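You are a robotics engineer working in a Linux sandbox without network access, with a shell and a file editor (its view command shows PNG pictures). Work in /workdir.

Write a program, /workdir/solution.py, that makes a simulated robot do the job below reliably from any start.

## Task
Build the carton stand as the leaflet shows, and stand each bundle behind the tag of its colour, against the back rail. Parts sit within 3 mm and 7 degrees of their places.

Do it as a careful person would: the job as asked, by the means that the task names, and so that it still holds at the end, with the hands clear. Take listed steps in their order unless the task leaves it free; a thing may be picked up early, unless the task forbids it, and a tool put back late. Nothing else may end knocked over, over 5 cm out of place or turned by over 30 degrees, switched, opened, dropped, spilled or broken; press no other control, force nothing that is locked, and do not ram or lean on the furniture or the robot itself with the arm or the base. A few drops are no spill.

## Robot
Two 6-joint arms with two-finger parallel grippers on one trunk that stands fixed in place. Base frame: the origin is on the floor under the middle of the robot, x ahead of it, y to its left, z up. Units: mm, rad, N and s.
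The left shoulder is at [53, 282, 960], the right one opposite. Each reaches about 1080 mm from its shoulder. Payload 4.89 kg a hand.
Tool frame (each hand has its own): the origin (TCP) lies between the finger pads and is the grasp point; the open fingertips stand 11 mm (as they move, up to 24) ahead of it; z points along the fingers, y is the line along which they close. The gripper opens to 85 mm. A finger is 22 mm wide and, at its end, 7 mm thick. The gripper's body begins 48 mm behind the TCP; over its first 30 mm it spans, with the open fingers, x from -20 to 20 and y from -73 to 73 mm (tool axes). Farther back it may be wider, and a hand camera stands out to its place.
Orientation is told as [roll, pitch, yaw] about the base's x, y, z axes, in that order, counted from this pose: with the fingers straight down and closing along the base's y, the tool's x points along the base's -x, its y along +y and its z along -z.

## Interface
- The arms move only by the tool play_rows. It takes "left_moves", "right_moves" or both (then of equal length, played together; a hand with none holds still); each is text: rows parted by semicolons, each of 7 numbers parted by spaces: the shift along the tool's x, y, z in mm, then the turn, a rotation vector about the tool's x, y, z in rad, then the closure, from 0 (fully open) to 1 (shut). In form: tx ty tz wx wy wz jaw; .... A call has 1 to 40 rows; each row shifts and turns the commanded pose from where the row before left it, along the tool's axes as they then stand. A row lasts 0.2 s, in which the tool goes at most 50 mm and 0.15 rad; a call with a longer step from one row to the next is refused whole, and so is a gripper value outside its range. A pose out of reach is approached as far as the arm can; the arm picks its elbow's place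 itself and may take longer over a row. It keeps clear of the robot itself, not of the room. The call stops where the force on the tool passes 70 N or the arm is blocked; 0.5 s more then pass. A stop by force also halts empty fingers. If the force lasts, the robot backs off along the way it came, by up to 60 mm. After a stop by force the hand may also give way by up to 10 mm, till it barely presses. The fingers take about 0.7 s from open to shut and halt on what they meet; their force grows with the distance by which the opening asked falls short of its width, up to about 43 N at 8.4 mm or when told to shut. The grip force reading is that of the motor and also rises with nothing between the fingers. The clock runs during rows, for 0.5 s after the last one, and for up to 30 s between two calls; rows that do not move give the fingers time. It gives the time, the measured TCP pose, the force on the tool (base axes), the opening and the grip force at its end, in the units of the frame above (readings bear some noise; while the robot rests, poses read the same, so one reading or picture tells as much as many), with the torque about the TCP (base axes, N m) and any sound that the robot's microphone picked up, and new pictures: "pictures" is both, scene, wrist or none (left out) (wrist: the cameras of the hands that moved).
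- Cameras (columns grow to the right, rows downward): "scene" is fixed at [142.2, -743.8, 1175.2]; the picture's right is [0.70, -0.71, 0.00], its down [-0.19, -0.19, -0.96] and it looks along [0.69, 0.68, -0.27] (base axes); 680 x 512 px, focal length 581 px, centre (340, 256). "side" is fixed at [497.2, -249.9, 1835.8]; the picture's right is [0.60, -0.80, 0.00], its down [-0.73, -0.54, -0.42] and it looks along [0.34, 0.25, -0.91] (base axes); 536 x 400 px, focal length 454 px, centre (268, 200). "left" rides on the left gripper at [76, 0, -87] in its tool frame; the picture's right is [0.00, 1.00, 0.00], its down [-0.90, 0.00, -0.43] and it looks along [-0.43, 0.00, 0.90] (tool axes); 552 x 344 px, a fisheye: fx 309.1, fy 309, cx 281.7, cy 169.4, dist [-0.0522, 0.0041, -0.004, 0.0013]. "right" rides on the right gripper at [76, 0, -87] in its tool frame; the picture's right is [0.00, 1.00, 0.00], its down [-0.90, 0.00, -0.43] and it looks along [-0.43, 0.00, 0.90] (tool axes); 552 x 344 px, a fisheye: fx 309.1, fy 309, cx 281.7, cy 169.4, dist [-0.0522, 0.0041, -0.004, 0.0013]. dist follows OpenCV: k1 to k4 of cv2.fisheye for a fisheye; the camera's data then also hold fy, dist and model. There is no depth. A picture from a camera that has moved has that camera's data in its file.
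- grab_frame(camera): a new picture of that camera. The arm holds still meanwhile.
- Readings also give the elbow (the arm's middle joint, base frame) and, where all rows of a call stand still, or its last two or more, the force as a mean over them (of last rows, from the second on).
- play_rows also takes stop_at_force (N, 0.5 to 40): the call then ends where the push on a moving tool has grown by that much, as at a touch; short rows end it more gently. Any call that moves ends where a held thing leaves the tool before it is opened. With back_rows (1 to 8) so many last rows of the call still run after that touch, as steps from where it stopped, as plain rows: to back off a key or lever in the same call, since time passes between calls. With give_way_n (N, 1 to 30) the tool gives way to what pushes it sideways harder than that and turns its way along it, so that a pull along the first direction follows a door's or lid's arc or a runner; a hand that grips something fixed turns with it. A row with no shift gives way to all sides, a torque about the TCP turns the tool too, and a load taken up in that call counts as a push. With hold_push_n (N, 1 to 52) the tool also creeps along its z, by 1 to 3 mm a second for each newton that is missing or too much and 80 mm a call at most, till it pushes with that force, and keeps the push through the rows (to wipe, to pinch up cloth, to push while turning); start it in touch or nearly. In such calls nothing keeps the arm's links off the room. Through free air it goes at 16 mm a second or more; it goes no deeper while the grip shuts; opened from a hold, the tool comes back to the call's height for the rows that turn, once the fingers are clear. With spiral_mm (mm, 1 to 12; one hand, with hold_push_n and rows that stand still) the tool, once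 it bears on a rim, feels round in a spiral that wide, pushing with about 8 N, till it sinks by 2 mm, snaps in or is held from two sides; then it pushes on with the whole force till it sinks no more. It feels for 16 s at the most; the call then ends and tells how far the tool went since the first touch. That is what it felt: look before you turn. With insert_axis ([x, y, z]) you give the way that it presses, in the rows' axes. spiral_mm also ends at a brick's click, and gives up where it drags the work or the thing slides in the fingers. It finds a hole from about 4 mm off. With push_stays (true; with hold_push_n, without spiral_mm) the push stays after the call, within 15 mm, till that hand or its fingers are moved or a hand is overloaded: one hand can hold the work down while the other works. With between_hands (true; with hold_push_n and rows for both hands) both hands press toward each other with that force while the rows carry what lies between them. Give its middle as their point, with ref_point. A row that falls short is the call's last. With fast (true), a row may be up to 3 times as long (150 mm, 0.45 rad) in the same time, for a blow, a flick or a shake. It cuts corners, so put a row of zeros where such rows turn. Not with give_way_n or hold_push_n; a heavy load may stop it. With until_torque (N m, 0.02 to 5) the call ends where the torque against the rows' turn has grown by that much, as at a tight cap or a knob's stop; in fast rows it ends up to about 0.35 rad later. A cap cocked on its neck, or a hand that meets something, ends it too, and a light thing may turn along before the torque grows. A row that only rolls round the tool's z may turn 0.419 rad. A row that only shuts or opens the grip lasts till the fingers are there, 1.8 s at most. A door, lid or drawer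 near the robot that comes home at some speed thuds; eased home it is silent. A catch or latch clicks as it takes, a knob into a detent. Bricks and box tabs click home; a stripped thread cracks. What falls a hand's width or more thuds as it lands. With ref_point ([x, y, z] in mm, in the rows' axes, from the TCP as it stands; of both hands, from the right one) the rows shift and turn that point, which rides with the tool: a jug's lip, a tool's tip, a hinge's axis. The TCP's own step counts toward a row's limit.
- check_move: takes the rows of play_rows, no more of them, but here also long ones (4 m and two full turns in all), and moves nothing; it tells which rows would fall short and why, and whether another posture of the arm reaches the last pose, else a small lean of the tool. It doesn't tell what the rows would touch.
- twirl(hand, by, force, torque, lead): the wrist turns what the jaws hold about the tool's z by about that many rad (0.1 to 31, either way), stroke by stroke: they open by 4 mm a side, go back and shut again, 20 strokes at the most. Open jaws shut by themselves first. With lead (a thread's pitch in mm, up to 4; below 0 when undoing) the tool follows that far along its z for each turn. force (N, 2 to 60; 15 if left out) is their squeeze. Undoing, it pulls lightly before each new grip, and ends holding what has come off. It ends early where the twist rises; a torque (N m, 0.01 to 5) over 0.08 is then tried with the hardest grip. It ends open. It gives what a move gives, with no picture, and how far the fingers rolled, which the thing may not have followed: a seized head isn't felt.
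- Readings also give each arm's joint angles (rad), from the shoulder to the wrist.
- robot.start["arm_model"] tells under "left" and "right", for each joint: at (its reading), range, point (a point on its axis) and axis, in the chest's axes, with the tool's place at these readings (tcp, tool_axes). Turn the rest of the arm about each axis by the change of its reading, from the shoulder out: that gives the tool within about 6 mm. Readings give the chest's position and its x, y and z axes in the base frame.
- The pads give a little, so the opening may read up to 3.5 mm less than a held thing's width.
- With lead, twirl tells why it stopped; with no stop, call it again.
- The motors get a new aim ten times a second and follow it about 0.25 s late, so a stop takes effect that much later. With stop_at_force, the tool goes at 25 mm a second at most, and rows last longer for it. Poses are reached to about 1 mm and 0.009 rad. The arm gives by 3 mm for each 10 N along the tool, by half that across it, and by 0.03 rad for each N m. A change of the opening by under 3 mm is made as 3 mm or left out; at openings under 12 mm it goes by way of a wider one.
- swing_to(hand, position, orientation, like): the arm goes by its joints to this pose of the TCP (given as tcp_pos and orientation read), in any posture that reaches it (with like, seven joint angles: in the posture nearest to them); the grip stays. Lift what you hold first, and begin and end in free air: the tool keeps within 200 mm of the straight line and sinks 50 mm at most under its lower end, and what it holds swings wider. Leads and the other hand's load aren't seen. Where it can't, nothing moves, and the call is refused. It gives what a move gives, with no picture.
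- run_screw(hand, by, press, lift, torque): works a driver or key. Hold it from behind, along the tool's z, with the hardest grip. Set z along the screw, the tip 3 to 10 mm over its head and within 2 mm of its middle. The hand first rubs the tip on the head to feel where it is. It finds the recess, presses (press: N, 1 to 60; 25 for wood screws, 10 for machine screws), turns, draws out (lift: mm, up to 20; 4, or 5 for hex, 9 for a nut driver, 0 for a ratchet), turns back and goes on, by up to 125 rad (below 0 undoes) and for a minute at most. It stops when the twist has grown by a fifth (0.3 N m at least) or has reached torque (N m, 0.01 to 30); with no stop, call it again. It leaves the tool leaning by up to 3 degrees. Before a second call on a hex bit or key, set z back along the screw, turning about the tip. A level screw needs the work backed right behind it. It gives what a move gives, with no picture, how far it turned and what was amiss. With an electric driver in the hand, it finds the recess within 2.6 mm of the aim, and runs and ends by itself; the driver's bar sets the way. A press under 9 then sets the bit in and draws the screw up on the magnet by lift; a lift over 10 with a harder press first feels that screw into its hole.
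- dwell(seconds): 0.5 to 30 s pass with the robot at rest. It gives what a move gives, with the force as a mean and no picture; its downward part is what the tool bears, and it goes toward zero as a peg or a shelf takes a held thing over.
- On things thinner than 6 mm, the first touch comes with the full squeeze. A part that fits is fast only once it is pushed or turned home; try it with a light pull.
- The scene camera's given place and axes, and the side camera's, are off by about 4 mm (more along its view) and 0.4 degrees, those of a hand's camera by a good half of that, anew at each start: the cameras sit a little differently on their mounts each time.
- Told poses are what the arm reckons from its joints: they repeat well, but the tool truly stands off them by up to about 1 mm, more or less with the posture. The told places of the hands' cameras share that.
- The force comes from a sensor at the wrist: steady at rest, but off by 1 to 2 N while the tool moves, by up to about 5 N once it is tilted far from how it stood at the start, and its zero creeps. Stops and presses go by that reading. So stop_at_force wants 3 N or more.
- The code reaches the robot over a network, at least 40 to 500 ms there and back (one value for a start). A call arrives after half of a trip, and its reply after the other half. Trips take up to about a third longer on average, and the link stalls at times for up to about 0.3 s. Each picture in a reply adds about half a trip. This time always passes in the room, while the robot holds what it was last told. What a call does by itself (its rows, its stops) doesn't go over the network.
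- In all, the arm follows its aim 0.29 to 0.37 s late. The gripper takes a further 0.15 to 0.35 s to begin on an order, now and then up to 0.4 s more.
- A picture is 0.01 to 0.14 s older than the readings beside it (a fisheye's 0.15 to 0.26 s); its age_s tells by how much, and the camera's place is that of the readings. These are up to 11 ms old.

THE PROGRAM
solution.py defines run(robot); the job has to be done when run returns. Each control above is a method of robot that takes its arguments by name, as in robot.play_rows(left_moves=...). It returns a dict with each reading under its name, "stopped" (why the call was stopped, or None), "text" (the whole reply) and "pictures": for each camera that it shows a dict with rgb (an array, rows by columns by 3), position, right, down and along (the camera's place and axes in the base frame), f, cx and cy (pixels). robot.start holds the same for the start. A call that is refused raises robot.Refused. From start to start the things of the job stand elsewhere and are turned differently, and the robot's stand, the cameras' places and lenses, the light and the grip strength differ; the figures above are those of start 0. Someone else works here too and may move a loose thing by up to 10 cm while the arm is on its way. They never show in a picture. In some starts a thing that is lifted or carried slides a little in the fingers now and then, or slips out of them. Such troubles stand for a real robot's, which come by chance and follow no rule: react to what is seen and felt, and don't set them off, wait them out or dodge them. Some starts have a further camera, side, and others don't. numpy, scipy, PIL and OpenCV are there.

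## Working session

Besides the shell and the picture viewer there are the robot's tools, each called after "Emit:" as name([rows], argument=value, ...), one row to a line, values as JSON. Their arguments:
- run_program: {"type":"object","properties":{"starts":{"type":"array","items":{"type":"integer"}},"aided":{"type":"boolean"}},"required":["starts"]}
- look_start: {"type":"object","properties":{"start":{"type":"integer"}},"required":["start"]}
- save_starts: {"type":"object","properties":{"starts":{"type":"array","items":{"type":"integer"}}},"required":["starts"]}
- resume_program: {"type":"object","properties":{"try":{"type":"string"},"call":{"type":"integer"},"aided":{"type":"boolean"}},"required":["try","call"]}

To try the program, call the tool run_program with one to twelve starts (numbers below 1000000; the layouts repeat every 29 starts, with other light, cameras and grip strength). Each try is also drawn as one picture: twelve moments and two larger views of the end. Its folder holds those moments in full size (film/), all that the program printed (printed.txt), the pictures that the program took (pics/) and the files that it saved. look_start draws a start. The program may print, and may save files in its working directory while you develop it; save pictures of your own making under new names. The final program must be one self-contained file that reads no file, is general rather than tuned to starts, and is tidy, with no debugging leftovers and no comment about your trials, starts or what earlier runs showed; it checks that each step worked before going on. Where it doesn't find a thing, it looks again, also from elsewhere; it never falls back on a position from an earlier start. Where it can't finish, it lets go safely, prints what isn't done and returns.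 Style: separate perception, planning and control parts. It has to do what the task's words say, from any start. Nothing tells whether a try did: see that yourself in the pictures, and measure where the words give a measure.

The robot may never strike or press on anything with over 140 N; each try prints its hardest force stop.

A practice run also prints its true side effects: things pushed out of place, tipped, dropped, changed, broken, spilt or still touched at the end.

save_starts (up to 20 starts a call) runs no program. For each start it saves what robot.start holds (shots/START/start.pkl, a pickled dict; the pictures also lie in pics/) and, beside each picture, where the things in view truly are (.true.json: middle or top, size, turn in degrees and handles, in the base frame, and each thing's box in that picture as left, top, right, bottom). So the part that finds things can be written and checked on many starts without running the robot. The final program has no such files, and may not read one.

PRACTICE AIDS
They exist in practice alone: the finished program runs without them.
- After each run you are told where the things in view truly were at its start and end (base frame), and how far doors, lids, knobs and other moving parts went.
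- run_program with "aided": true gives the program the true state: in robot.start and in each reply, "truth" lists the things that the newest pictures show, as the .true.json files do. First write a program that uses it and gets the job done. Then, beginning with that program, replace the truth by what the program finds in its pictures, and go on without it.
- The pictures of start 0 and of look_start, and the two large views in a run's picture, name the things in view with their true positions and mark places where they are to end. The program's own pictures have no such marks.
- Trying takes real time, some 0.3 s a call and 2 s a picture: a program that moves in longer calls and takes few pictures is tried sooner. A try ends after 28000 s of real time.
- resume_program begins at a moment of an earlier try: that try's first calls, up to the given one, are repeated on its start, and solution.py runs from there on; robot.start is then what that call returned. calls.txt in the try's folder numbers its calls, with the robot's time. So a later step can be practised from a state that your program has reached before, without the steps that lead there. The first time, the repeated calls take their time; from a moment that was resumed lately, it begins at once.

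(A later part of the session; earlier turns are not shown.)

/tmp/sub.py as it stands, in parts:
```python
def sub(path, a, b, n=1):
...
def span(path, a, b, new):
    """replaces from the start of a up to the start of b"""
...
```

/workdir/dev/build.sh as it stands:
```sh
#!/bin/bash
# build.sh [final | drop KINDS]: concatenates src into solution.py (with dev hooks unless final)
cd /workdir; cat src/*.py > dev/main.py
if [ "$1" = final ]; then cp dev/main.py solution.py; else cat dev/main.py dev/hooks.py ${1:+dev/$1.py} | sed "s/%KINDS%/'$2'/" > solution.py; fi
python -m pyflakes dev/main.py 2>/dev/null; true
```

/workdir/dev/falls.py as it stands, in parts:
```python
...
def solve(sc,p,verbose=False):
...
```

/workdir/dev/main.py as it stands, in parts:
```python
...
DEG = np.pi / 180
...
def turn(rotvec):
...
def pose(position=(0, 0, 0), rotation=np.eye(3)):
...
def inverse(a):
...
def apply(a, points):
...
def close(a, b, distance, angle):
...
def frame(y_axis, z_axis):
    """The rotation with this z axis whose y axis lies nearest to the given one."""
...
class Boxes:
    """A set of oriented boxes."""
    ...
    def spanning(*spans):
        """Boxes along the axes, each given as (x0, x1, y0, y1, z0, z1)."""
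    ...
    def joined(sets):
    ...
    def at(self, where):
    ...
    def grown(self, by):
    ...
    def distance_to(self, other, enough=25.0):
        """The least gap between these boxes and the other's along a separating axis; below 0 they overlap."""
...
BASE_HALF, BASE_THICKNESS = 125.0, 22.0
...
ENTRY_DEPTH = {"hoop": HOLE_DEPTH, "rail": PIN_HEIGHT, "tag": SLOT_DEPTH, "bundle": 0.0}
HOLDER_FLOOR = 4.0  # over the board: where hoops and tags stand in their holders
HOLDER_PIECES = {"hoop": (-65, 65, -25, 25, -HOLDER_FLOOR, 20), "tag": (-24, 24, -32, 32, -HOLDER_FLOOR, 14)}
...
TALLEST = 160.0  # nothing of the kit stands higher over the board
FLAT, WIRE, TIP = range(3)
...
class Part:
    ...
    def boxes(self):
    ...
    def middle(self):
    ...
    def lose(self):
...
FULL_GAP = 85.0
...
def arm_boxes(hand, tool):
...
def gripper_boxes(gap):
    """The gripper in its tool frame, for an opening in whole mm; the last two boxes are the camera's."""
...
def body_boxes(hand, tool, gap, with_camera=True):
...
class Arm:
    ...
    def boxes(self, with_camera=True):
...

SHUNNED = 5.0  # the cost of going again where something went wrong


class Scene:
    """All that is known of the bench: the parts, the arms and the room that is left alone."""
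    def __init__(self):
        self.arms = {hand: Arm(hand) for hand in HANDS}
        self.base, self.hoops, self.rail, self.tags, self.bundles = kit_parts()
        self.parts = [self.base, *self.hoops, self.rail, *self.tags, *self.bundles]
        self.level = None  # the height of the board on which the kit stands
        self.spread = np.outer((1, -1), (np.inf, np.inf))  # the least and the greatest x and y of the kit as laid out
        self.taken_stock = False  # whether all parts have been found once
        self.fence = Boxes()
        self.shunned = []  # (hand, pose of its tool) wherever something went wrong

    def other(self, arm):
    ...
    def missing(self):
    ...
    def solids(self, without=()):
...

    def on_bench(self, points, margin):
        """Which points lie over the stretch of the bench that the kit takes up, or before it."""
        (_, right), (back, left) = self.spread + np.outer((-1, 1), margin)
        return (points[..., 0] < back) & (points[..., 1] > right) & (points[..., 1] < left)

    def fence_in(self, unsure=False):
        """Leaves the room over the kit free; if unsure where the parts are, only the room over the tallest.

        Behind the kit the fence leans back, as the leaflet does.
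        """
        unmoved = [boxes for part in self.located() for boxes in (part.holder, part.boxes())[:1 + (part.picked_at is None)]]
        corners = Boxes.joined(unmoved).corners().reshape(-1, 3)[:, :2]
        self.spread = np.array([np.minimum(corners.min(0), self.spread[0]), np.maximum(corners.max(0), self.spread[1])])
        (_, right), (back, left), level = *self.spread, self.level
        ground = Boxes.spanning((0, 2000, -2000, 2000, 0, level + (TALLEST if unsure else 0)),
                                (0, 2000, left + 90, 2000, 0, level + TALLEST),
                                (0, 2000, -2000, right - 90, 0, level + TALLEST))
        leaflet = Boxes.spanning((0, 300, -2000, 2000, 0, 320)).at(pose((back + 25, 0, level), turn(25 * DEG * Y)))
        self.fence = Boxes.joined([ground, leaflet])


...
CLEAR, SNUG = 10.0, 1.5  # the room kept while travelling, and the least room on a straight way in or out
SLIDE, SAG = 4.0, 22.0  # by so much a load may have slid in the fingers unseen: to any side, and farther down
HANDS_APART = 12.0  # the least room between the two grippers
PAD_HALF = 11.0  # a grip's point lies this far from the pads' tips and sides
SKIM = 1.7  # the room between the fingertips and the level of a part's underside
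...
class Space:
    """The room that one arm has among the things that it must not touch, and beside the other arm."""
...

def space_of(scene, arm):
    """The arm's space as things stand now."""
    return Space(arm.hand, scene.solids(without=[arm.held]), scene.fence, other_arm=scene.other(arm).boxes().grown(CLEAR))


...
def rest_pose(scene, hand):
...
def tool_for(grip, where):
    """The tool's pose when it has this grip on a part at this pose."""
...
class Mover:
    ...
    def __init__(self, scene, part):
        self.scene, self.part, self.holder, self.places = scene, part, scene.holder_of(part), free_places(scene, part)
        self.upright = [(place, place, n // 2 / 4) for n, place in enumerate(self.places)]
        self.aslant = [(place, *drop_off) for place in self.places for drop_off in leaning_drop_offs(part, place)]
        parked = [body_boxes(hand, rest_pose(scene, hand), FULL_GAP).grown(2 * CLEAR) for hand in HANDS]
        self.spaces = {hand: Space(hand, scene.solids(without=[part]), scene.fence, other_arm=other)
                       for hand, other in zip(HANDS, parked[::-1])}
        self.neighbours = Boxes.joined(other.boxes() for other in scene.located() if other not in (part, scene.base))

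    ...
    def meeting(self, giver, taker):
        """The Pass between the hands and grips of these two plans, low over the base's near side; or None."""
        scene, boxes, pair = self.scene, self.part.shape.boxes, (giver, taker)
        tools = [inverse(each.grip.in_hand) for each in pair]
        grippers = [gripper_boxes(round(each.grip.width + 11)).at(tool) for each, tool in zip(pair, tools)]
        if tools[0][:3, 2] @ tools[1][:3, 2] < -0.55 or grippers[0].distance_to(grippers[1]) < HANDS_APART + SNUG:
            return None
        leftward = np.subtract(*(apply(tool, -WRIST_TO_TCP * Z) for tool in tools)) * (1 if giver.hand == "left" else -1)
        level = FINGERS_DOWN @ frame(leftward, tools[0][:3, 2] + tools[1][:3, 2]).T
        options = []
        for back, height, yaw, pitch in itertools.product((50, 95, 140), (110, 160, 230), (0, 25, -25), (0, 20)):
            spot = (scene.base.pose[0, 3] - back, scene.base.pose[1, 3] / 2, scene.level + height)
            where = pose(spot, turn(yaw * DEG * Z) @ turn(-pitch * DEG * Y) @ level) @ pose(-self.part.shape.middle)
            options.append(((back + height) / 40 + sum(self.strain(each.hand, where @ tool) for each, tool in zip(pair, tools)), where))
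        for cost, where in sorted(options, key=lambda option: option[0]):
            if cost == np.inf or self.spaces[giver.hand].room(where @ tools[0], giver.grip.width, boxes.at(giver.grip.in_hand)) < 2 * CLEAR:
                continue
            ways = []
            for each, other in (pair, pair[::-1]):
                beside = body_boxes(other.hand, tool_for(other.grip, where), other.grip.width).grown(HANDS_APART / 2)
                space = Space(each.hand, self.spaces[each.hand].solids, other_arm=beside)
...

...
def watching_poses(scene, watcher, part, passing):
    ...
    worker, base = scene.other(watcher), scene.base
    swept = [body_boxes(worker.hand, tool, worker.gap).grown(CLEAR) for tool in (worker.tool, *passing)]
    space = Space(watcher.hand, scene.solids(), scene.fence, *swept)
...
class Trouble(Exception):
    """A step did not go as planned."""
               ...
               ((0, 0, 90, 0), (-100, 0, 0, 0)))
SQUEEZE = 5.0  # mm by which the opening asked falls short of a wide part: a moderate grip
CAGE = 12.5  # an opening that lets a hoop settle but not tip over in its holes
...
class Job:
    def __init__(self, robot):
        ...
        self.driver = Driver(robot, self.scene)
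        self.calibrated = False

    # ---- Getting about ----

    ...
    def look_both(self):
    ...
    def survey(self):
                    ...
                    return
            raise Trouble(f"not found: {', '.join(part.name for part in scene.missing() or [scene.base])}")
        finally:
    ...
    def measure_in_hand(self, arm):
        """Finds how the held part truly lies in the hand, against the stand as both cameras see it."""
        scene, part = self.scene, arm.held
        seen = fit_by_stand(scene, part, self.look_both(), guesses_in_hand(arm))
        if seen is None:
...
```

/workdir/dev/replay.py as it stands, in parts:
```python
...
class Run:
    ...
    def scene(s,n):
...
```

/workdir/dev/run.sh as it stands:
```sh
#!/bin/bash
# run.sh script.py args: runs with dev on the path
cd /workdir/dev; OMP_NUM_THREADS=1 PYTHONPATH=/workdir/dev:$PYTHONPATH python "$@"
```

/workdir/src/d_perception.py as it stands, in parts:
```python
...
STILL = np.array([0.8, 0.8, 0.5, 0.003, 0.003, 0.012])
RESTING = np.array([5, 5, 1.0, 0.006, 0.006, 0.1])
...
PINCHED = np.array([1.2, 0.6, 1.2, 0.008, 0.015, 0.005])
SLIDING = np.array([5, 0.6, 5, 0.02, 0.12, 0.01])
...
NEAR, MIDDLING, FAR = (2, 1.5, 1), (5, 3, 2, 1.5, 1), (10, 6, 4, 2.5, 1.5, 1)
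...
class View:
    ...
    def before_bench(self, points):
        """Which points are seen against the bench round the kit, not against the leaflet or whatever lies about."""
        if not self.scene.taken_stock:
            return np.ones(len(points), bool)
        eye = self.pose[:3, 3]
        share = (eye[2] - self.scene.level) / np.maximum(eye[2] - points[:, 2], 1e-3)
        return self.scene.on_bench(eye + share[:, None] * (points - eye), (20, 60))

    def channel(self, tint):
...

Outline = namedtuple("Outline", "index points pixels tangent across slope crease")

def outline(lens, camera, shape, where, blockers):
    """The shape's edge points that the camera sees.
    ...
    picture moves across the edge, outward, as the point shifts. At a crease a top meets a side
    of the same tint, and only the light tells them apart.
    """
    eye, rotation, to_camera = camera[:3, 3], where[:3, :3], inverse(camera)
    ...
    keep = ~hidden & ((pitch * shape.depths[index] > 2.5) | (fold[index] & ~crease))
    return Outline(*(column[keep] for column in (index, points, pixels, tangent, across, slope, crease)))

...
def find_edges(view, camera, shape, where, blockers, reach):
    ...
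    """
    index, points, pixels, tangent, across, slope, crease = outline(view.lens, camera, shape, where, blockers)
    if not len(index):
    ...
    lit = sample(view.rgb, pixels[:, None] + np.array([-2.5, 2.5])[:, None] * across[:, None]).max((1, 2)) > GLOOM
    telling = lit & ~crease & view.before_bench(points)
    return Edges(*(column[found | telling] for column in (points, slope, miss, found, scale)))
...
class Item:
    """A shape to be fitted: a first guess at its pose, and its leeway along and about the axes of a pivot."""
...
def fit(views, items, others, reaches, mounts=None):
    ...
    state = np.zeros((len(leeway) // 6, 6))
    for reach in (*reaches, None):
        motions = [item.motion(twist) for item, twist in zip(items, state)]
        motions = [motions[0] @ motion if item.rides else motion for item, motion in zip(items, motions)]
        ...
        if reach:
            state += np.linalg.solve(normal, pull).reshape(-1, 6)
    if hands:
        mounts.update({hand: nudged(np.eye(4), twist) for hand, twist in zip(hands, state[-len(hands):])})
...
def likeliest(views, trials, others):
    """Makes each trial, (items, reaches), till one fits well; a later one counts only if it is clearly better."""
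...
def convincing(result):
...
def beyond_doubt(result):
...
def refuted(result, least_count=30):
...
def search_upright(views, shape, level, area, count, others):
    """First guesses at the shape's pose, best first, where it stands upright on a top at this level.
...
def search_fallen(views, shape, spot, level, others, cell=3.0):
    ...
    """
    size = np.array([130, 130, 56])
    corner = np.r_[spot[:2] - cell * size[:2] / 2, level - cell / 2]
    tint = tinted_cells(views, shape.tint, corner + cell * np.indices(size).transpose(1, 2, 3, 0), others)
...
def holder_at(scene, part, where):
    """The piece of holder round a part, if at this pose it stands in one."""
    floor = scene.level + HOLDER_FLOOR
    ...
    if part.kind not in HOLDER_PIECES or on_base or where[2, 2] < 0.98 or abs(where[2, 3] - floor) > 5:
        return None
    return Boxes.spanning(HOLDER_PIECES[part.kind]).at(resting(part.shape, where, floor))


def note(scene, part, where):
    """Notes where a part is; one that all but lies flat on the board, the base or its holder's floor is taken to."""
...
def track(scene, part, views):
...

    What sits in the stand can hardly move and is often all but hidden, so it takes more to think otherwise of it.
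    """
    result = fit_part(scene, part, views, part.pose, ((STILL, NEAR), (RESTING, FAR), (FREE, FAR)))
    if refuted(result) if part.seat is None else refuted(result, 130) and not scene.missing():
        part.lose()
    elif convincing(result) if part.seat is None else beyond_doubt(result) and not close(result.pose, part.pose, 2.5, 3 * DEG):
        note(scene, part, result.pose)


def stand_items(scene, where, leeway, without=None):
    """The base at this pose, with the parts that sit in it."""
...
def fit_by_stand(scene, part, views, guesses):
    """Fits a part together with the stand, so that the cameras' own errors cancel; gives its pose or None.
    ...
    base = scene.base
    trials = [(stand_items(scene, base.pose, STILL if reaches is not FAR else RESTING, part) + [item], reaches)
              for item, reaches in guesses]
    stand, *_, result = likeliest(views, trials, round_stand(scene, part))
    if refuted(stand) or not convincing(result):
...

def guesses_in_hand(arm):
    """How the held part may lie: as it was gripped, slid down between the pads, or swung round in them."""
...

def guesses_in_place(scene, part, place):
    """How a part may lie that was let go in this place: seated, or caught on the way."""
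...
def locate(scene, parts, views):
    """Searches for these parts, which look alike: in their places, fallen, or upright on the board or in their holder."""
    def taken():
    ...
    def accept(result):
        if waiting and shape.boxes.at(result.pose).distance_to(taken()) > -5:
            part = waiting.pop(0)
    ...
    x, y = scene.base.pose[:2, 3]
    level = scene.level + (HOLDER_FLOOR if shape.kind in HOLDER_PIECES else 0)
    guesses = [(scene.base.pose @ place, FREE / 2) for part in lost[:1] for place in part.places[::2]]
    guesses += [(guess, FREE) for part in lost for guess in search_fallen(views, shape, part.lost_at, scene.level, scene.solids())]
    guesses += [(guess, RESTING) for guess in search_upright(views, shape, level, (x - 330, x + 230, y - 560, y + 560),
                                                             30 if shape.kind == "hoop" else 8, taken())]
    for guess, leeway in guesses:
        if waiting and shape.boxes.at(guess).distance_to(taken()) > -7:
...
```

```bash
cd /workdir; cp -r src old/src_019; cat dev/sub.py; cat > /tmp/p.py <<'E'
from sub import *
# A: fits go on while they still move
sub(D,'''    for reach in (*reaches, None):
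        motions =''','''    rounds, repeats = [*reaches, None], 3
    while rounds:
        reach = rounds.pop(0)
        motions =''')
sub(D,'''            state += np.linalg.solve(normal, pull).reshape(-1, 6)
''','''            step = np.linalg.solve(normal, pull).reshape(-1, 6)
            state += step
            if repeats and reach > 2 and abs(step[:len(items), :3]).max() > reach / 3:
                rounds, repeats = [reach, *rounds], repeats - 1
''')
# B: faces seen at a graze
sub(D,'"index points pixels tangent across slope crease")','"index points pixels tangent across slope crease faint")')
sub(D,'''    of the same tint, and only the light tells them apart.
''','''    of the same tint, and only the light tells them apart. Creases are faint, and so are the
    edges of a face that is seen at a graze.
''')
sub(D,'''    return Outline(*(column[keep] for column in (index, points, pixels, tangent, across, slope, crease)))''',
'''    faint = crease | ((shape.forms == FLAT) & (facing < 0.2))[index]
    return Outline(*(column[keep] for column in (index, points, pixels, tangent, across, slope, crease, faint)))''')
sub(D,'slope, crease = outline(','slope, crease, faint = outline(')
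sub(D,'telling = lit & ~crease &','telling = lit & ~faint &')
# F
span(D,'''        if not self.scene.taken_stock:
            return np.ones''','''eye = self.pose[:3, 3]''','''        eye = self.pose[:3, 3]''') if False else None
sub(D,'''        if not self.scene.taken_stock:
            return np.ones(len(points), bool)
        eye = self.pose[:3, 3]
        share = (eye[2] - self.scene.level) / np.maximum(eye[2] - points[:, 2], 1e-3)
        return self.scene.on_bench(eye + share[:, None] * (points - eye), (20, 60))
''','''        eye = self.pose[:3, 3]
        share = (eye[2] - (self.scene.level or 0)) / np.maximum(eye[2] - points[:, 2], 1e-3)
        return self.scene.on_bench(eye + share[:, None] * (points - eye))
''')
sub(C,'''    def on_bench(self, points, margin):
        """Which points lie over the stretch of the bench that the kit takes up, or before it."""
        (_, right), (back, left) = self.spread + np.outer((-1, 1), margin)
''','''    def on_bench(self, points):
        """Which points lie over the stretch of the bench that the kit takes up, beside it or before it."""
        (_, right), (back, left) = self.spread + np.outer((-1, 1), (20, 200)) if self.taken_stock else -EVERYWHERE
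''')
sub(C,'''SHUNNED = 5.0  # the cost of going again where something went wrong
''','''SHUNNED = 5.0  # the cost of going again where something went wrong
NOWHERE = np.outer((1, -1), (np.inf, np.inf))  # the least and the greatest x and y of nothing
CLUTTER = 55.0  # the height of the small things that lie beside the kit
''')
sub(C,'-EVERYWHERE','-NOWHERE')
sub(C,'''np.outer((1, -1), (np.inf, np.inf))  # the least and the greatest x and y of the kit''','''NOWHERE  # the least and the greatest x and y of the kit''')
# G
sub(C,'''        Behind the kit the fence leans back, as the leaflet does.
''','''        Behind the kit the fence leans back, as the leaflet does. It gives way to a part that has fallen off the board.
''')
sub(C,'''        (_, right), (back, left), level = *self.spread, self.level
        ground = Boxes.spanning((0, 2000, -2000, 2000, 0, level + (TALLEST if unsure else 0)),
                                (0, 2000, left + 90, 2000, 0, level + TALLEST),
                                (0, 2000, -2000, right - 90, 0, level + TALLEST))
''','''        (front, right), (back, left), level = *self.spread, self.level
        corners = self.solids().corners().reshape(-1, 3)
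        spans = [(front - 20, back + 10, right - 10, left + 5, 0, level),
                 (0, 2000, -2000, 2000, 0, level + TALLEST if unsure else min(level, corners[:, 2].min() + 0.5))]
        for side, edge in ((1, left), (-1, right)):
            x, y = np.vstack([corners[side * (corners[:, 1] - edge) > 20, :2] * (1, side), (0, side * edge)]).max(0)
            spans += [(0, 2000, side * (y + 90), side * 2000, 0, level + TALLEST),
                      (x + 50, 2000, edge + side * 90, side * 2000, 0, level + CLUTTER)]
''')
sub(C,'Boxes.joined([ground, leaflet])','Boxes.joined([Boxes.spanning(*spans), leaflet])')
sub(D,'''    size = np.array([130, 130, 56])
    corner = np.r_[spot[:2] - cell * size[:2] / 2, level - cell / 2]''','''    size = np.array([130, 130, 68])
    corner = np.r_[spot[:2] - cell * size[:2] / 2, level - 3.5 * cell]''')
# E
sub(D,'''    """The piece of holder round a part, if at this pose it stands in one."""''',
'''    """The piece of holder round a part, if at this pose it stands in one; only parts as laid out tell where holders are."""''')
sub(D,'''        return None
    return Boxes.spanning(HOLDER_PIECES''','''        return None
    known = Boxes.joined(other.holder for other in scene.parts if other.kind == part.kind)
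    if part.picked_at is not None and known.distance_to(Boxes(where[:3, 3], (1, 1, 1))) > 0:
        return None
    return Boxes.spanning(HOLDER_PIECES''')
# C
sub(D,'''    What sits in the stand can hardly move and is often all but hidden, so it takes more to think otherwise of it.''',
'''    What is sunk in the stand can hardly move and is often all but hidden, so it takes more to think otherwise of it.''')
sub(D,'''    if refuted(result) if part.seat is None else refuted(result, 130) and not scene.missing():
        part.lose()
    elif convincing(result) if part.seat is None else beyond_doubt(result) and not close(result.pose, part.pose, 2.5, 3 * DEG):
        note(scene, part, result.pose)
''','''    sunk, moved = part.seat is not None and ENTRY_DEPTH[part.kind] > 0, not close(result.pose, part.pose, 2.5, 3 * DEG)
    if beyond_doubt(result) and moved if sunk else convincing(result):
        note(scene, part, result.pose)
    elif refuted(result, 130) and not scene.missing() if sunk else refuted(result) or moved and result.count >= 30:
        part.lose()
''')
# D, F
sub(D,'''        if waiting and shape.boxes.at(result.pose).distance_to(taken()) > -5:''',
'''        if waiting and scene.on_bench(apply(result.pose, shape.middle)) and shape.boxes.at(result.pose).distance_to(taken()) > -5:''')
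sub(D,'''    level = scene.level + (HOLDER_FLOOR if shape.kind in HOLDER_PIECES else 0)
''','''    heights = (HOLDER_FLOOR,) if shape.kind in HOLDER_PIECES else (0, BASE_THICKNESS)[:1 + bool(lost)]
''')
sub(D,'''    guesses += [(guess, RESTING) for guess in search_upright(views, shape, level, (x - 330, x + 230, y - 560, y + 560),
                                                             30 if shape.kind == "hoop" else 8, taken())]
''','''    for height in heights:
        upright = search_upright(views, shape, scene.level + height, (x - 330, x + 230, y - 560, y + 560),
                                 30 if shape.kind == "hoop" else 8, taken())
        guesses += [(guess, RESTING) for guess in upright
                    if shape.kind not in HOLDER_PIECES or any(holder_at(scene, part, guess) for part in parts)]
''')
sub(D,"in their places, fallen, or upright on the board or in their holder.","in their places, fallen, in their holder, or upright on a top.")
# H
span(D,'def guesses_in_hand(arm):','def guesses_in_place(','''def guesses_in_hand(scene, arm, views):
    """How the held part may lie: as it was gripped, or as it best fits of the ways to slide and swing between the pads."""
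    part, pivot = arm.held, arm.held.pose @ arm.grip.site
    yield Item(part.shape, part.pose, PINCHED, pivot), NEAR
    plumb = pose(pivot[:3, 3], frame(Z + 0.1 * pivot[:3, 2], pivot[:3, 1]))
    slips = itertools.product((0, 10, -10), (0, -10, -20, 8), (0, 0.22, -0.22, 0.45, -0.45, 0.75, -0.75, 1.1, -1.1))
    poses = [plumb @ pose((aside, up, 0), turn(swing * Z)) @ inverse(plumb) @ part.pose
             for aside, up, swing in sorted(slips, key=lambda slip: np.linalg.norm(np.multiply(slip, (1.5, 1, 40))))]
    trials = [([Item(part.shape, where, SLIDING, pivot)], FAR) for where in poses]
    yield Item(part.shape, likeliest(views, trials, scene.solids(without=[part]))[0].pose, SLIDING, pivot), MIDDLING


''')
sub(D,'''    trials = [(stand_items(scene, base.pose, STILL if reaches is not FAR else RESTING, part) + [item], reaches)
              for item, reaches in guesses]
''','''    trials = ((stand_items(scene, base.pose, STILL if reaches is NEAR else RESTING, part) + [item], reaches)
              for item, reaches in guesses)
''')
sub(G,'''        scene, part = self.scene, arm.held
        seen = fit_by_stand(scene, part, self.look_both(), guesses_in_hand(arm))''','''        scene, part, views = self.scene, arm.held, self.look_both()
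        seen = fit_by_stand(scene, part, views, guesses_in_hand(scene, arm, views))''')
# I
sub(E,'''HANDS_APART = 12.0  # the least room between the two grippers
''','''HANDS_APART, LINKS_APART = 12.0, 32.0  # the least room between the two grippers, and round the other arm's links
''')
sub(E,'''def space_of(scene, arm):''','''def berth(hand, tool, gap, margin):
    """The room that the other arm leaves round this one."""
    return Boxes.joined([gripper_boxes(round(gap)).at(tool).grown(margin), arm_boxes(hand, tool).grown(LINKS_APART)])


def space_of(scene, arm):''')
sub(E,'''    return Space(arm.hand, scene.solids(without=[arm.held]), scene.fence, other_arm=scene.other(arm).boxes().grown(CLEAR))''',
'''    other = scene.other(arm)
    return Space(arm.hand, scene.solids(without=[arm.held]), scene.fence, other_arm=berth(other.hand, other.tool, other.gap, CLEAR))''')
sub(E,'body_boxes(hand, rest_pose(scene, hand), FULL_GAP).grown(2 * CLEAR)','berth(hand, rest_pose(scene, hand), FULL_GAP, 2 * CLEAR)')
sub(E,'body_boxes(other.hand, tool_for(other.grip, where), other.grip.width).grown(HANDS_APART / 2)','berth(other.hand, tool_for(other.grip, where), other.grip.width, HANDS_APART / 2)')
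sub(E,'body_boxes(worker.hand, tool, worker.gap).grown(CLEAR) for','berth(worker.hand, tool, worker.gap, CLEAR) for')
# search elsewhere
sub(G,'''        self.calibrated = False
''','''        self.calibrated = False
        self.haunts = itertools.cycle(HAUNTS)
''')
sub(G,'''            raise Trouble(f"not found''','''            haunt = scene.base.middle() + next(self.haunts)
            for part in scene.missing():
                part.lost_at = haunt
            raise Trouble(f"not found''')
sub(G,'''SQUEEZE = 5.0''','''HAUNTS = ((-30, 0, 0), (-30, 360, 0), (-30, -360, 0))  # from the base: where a part is looked for that is not where it fell
SQUEEZE = 5.0''')
E
cd dev; ./run.sh /tmp/p.py && ./build.sh drop none; grep -n "def guesses_in_hand" -A16 ../src/d_perception.py
```

```text
def sub(path, a, b, n=1):
    path='/workdir/'+path
    s=open(path).read(); assert s.count(a)>=1,(path,a); assert n==0 or s.count(a)==n,(path,a,s.count(a)); open(path,'w').write(s.replace(a,b))
def span(path, a, b, new):
    """replaces from the start of a up to the start of b"""
    path='/workdir/'+path
    s=open(path).read(); assert s.count(a)==1,(a,s.count(a)); i=s.index(a); j=s.index(b,i+1) if b else len(s); open(path,'w').write(s[:i]+new+s[j:])
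A,B,C,D,E,F,G=['src/'+n+'.py' for n in 'a_geometry b_kit c_robot d_perception e_planning f_control g_job'.split()]
538:def guesses_in_hand(scene, arm, views):
539-    """How the held part may lie: as it was gripped, or as it best fits of the ways to slide and swing between the pads."""
540-    part, pivot = arm.held, arm.held.pose @ arm.grip.site
541-    yield Item(part.shape, part.pose, PINCHED, pivot), NEAR
542-    plumb = pose(pivot[:3, 3], frame(Z + 0.1 * pivot[:3, 2], pivot[:3, 1]))
543-    slips = itertools.product((0, 10, -10), (0, -10, -20, 8), (0, 0.22, -0.22, 0.45, -0.45, 0.75, -0.75, 1.1, -1.1))
544-    poses = [plumb @ pose((aside, up, 0), turn(swing * Z)) @ inverse(plumb) @ part.pose
545-             for aside, up, swing in sorted(slips, key=lambda slip: np.linalg.norm(np.multiply(slip, (1.5, 1, 40))))]
546-    trials = [([Item(part.shape, where, SLIDING, pivot)], FAR) for where in poses]
547-    yield Item(part.shape, likeliest(views, trials, scene.solids(without=[part]))[0].pose, SLIDING, pivot), MIDDLING
548-
549-
550-def guesses_in_place(scene, part, place):
551-    """How a part may lie that was let go in this place: seated, or caught on the way."""
552-    where = scene.base.pose @ place
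553-    pivot = where @ pose(ENTRY_DEPTH[part.kind] / 2 * Z)
554-    return [(Item(part.shape, where, SEATED + ROLLING * (part.kind == "hoop"), pivot), MIDDLING),
```

```bash
cd /workdir; wc -l src/*.py; ls dev runs | head -120
```

```text
   159 src/a_geometry.py
   183 src/b_kit.py
   172 src/c_robot.py
   646 src/d_perception.py
   514 src/e_planning.py
   108 src/f_control.py
   323 src/g_job.py
  2105 total
dev:
a.png
b.png
b1.txt
b2.txt
bench.py
build.sh
cam0.py
d1.txt
dbg1.py
dbg2.py
dbg3.py
drop.py
dry.py
f0.txt
f1.txt
f2.txt
fake.py
fallen.py
falls.py
fitshow.py
hooks.py
kin0.py
lib0.py
m0.pkl
main.py
replay.py
run.sh
sheet.py
sil.py
stock.py
sub.py
t1.py
t2.py
t3.py
t4.py
truths.py
util.py
x_pass.py

runs:
002_start1
004_start0
005_start0
006_start0
007_start0
008_start0
009_start0
010_start0
011_start0
011_start1
011_start2
011_start3
011_start4
011_start5
012_start0
013_start3
013_start4
013_start6
013_start7
014_start3
014_start4
014_start6
014_start7
015_start10
015_start11
015_start12
015_start13
015_start14
015_start15
015_start8
015_start9
016_start10
016_start13
016_start8
017_start16
017_start17
017_start18
017_start19
018_start20
018_start21
018_start22
018_start23
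018_start24
018_start25
019_start26
019_start27
019_start28
019_start29
019_start30
019_start31
019_start32
019_start33
019_start34
019_start35
019_start36
019_start37
```

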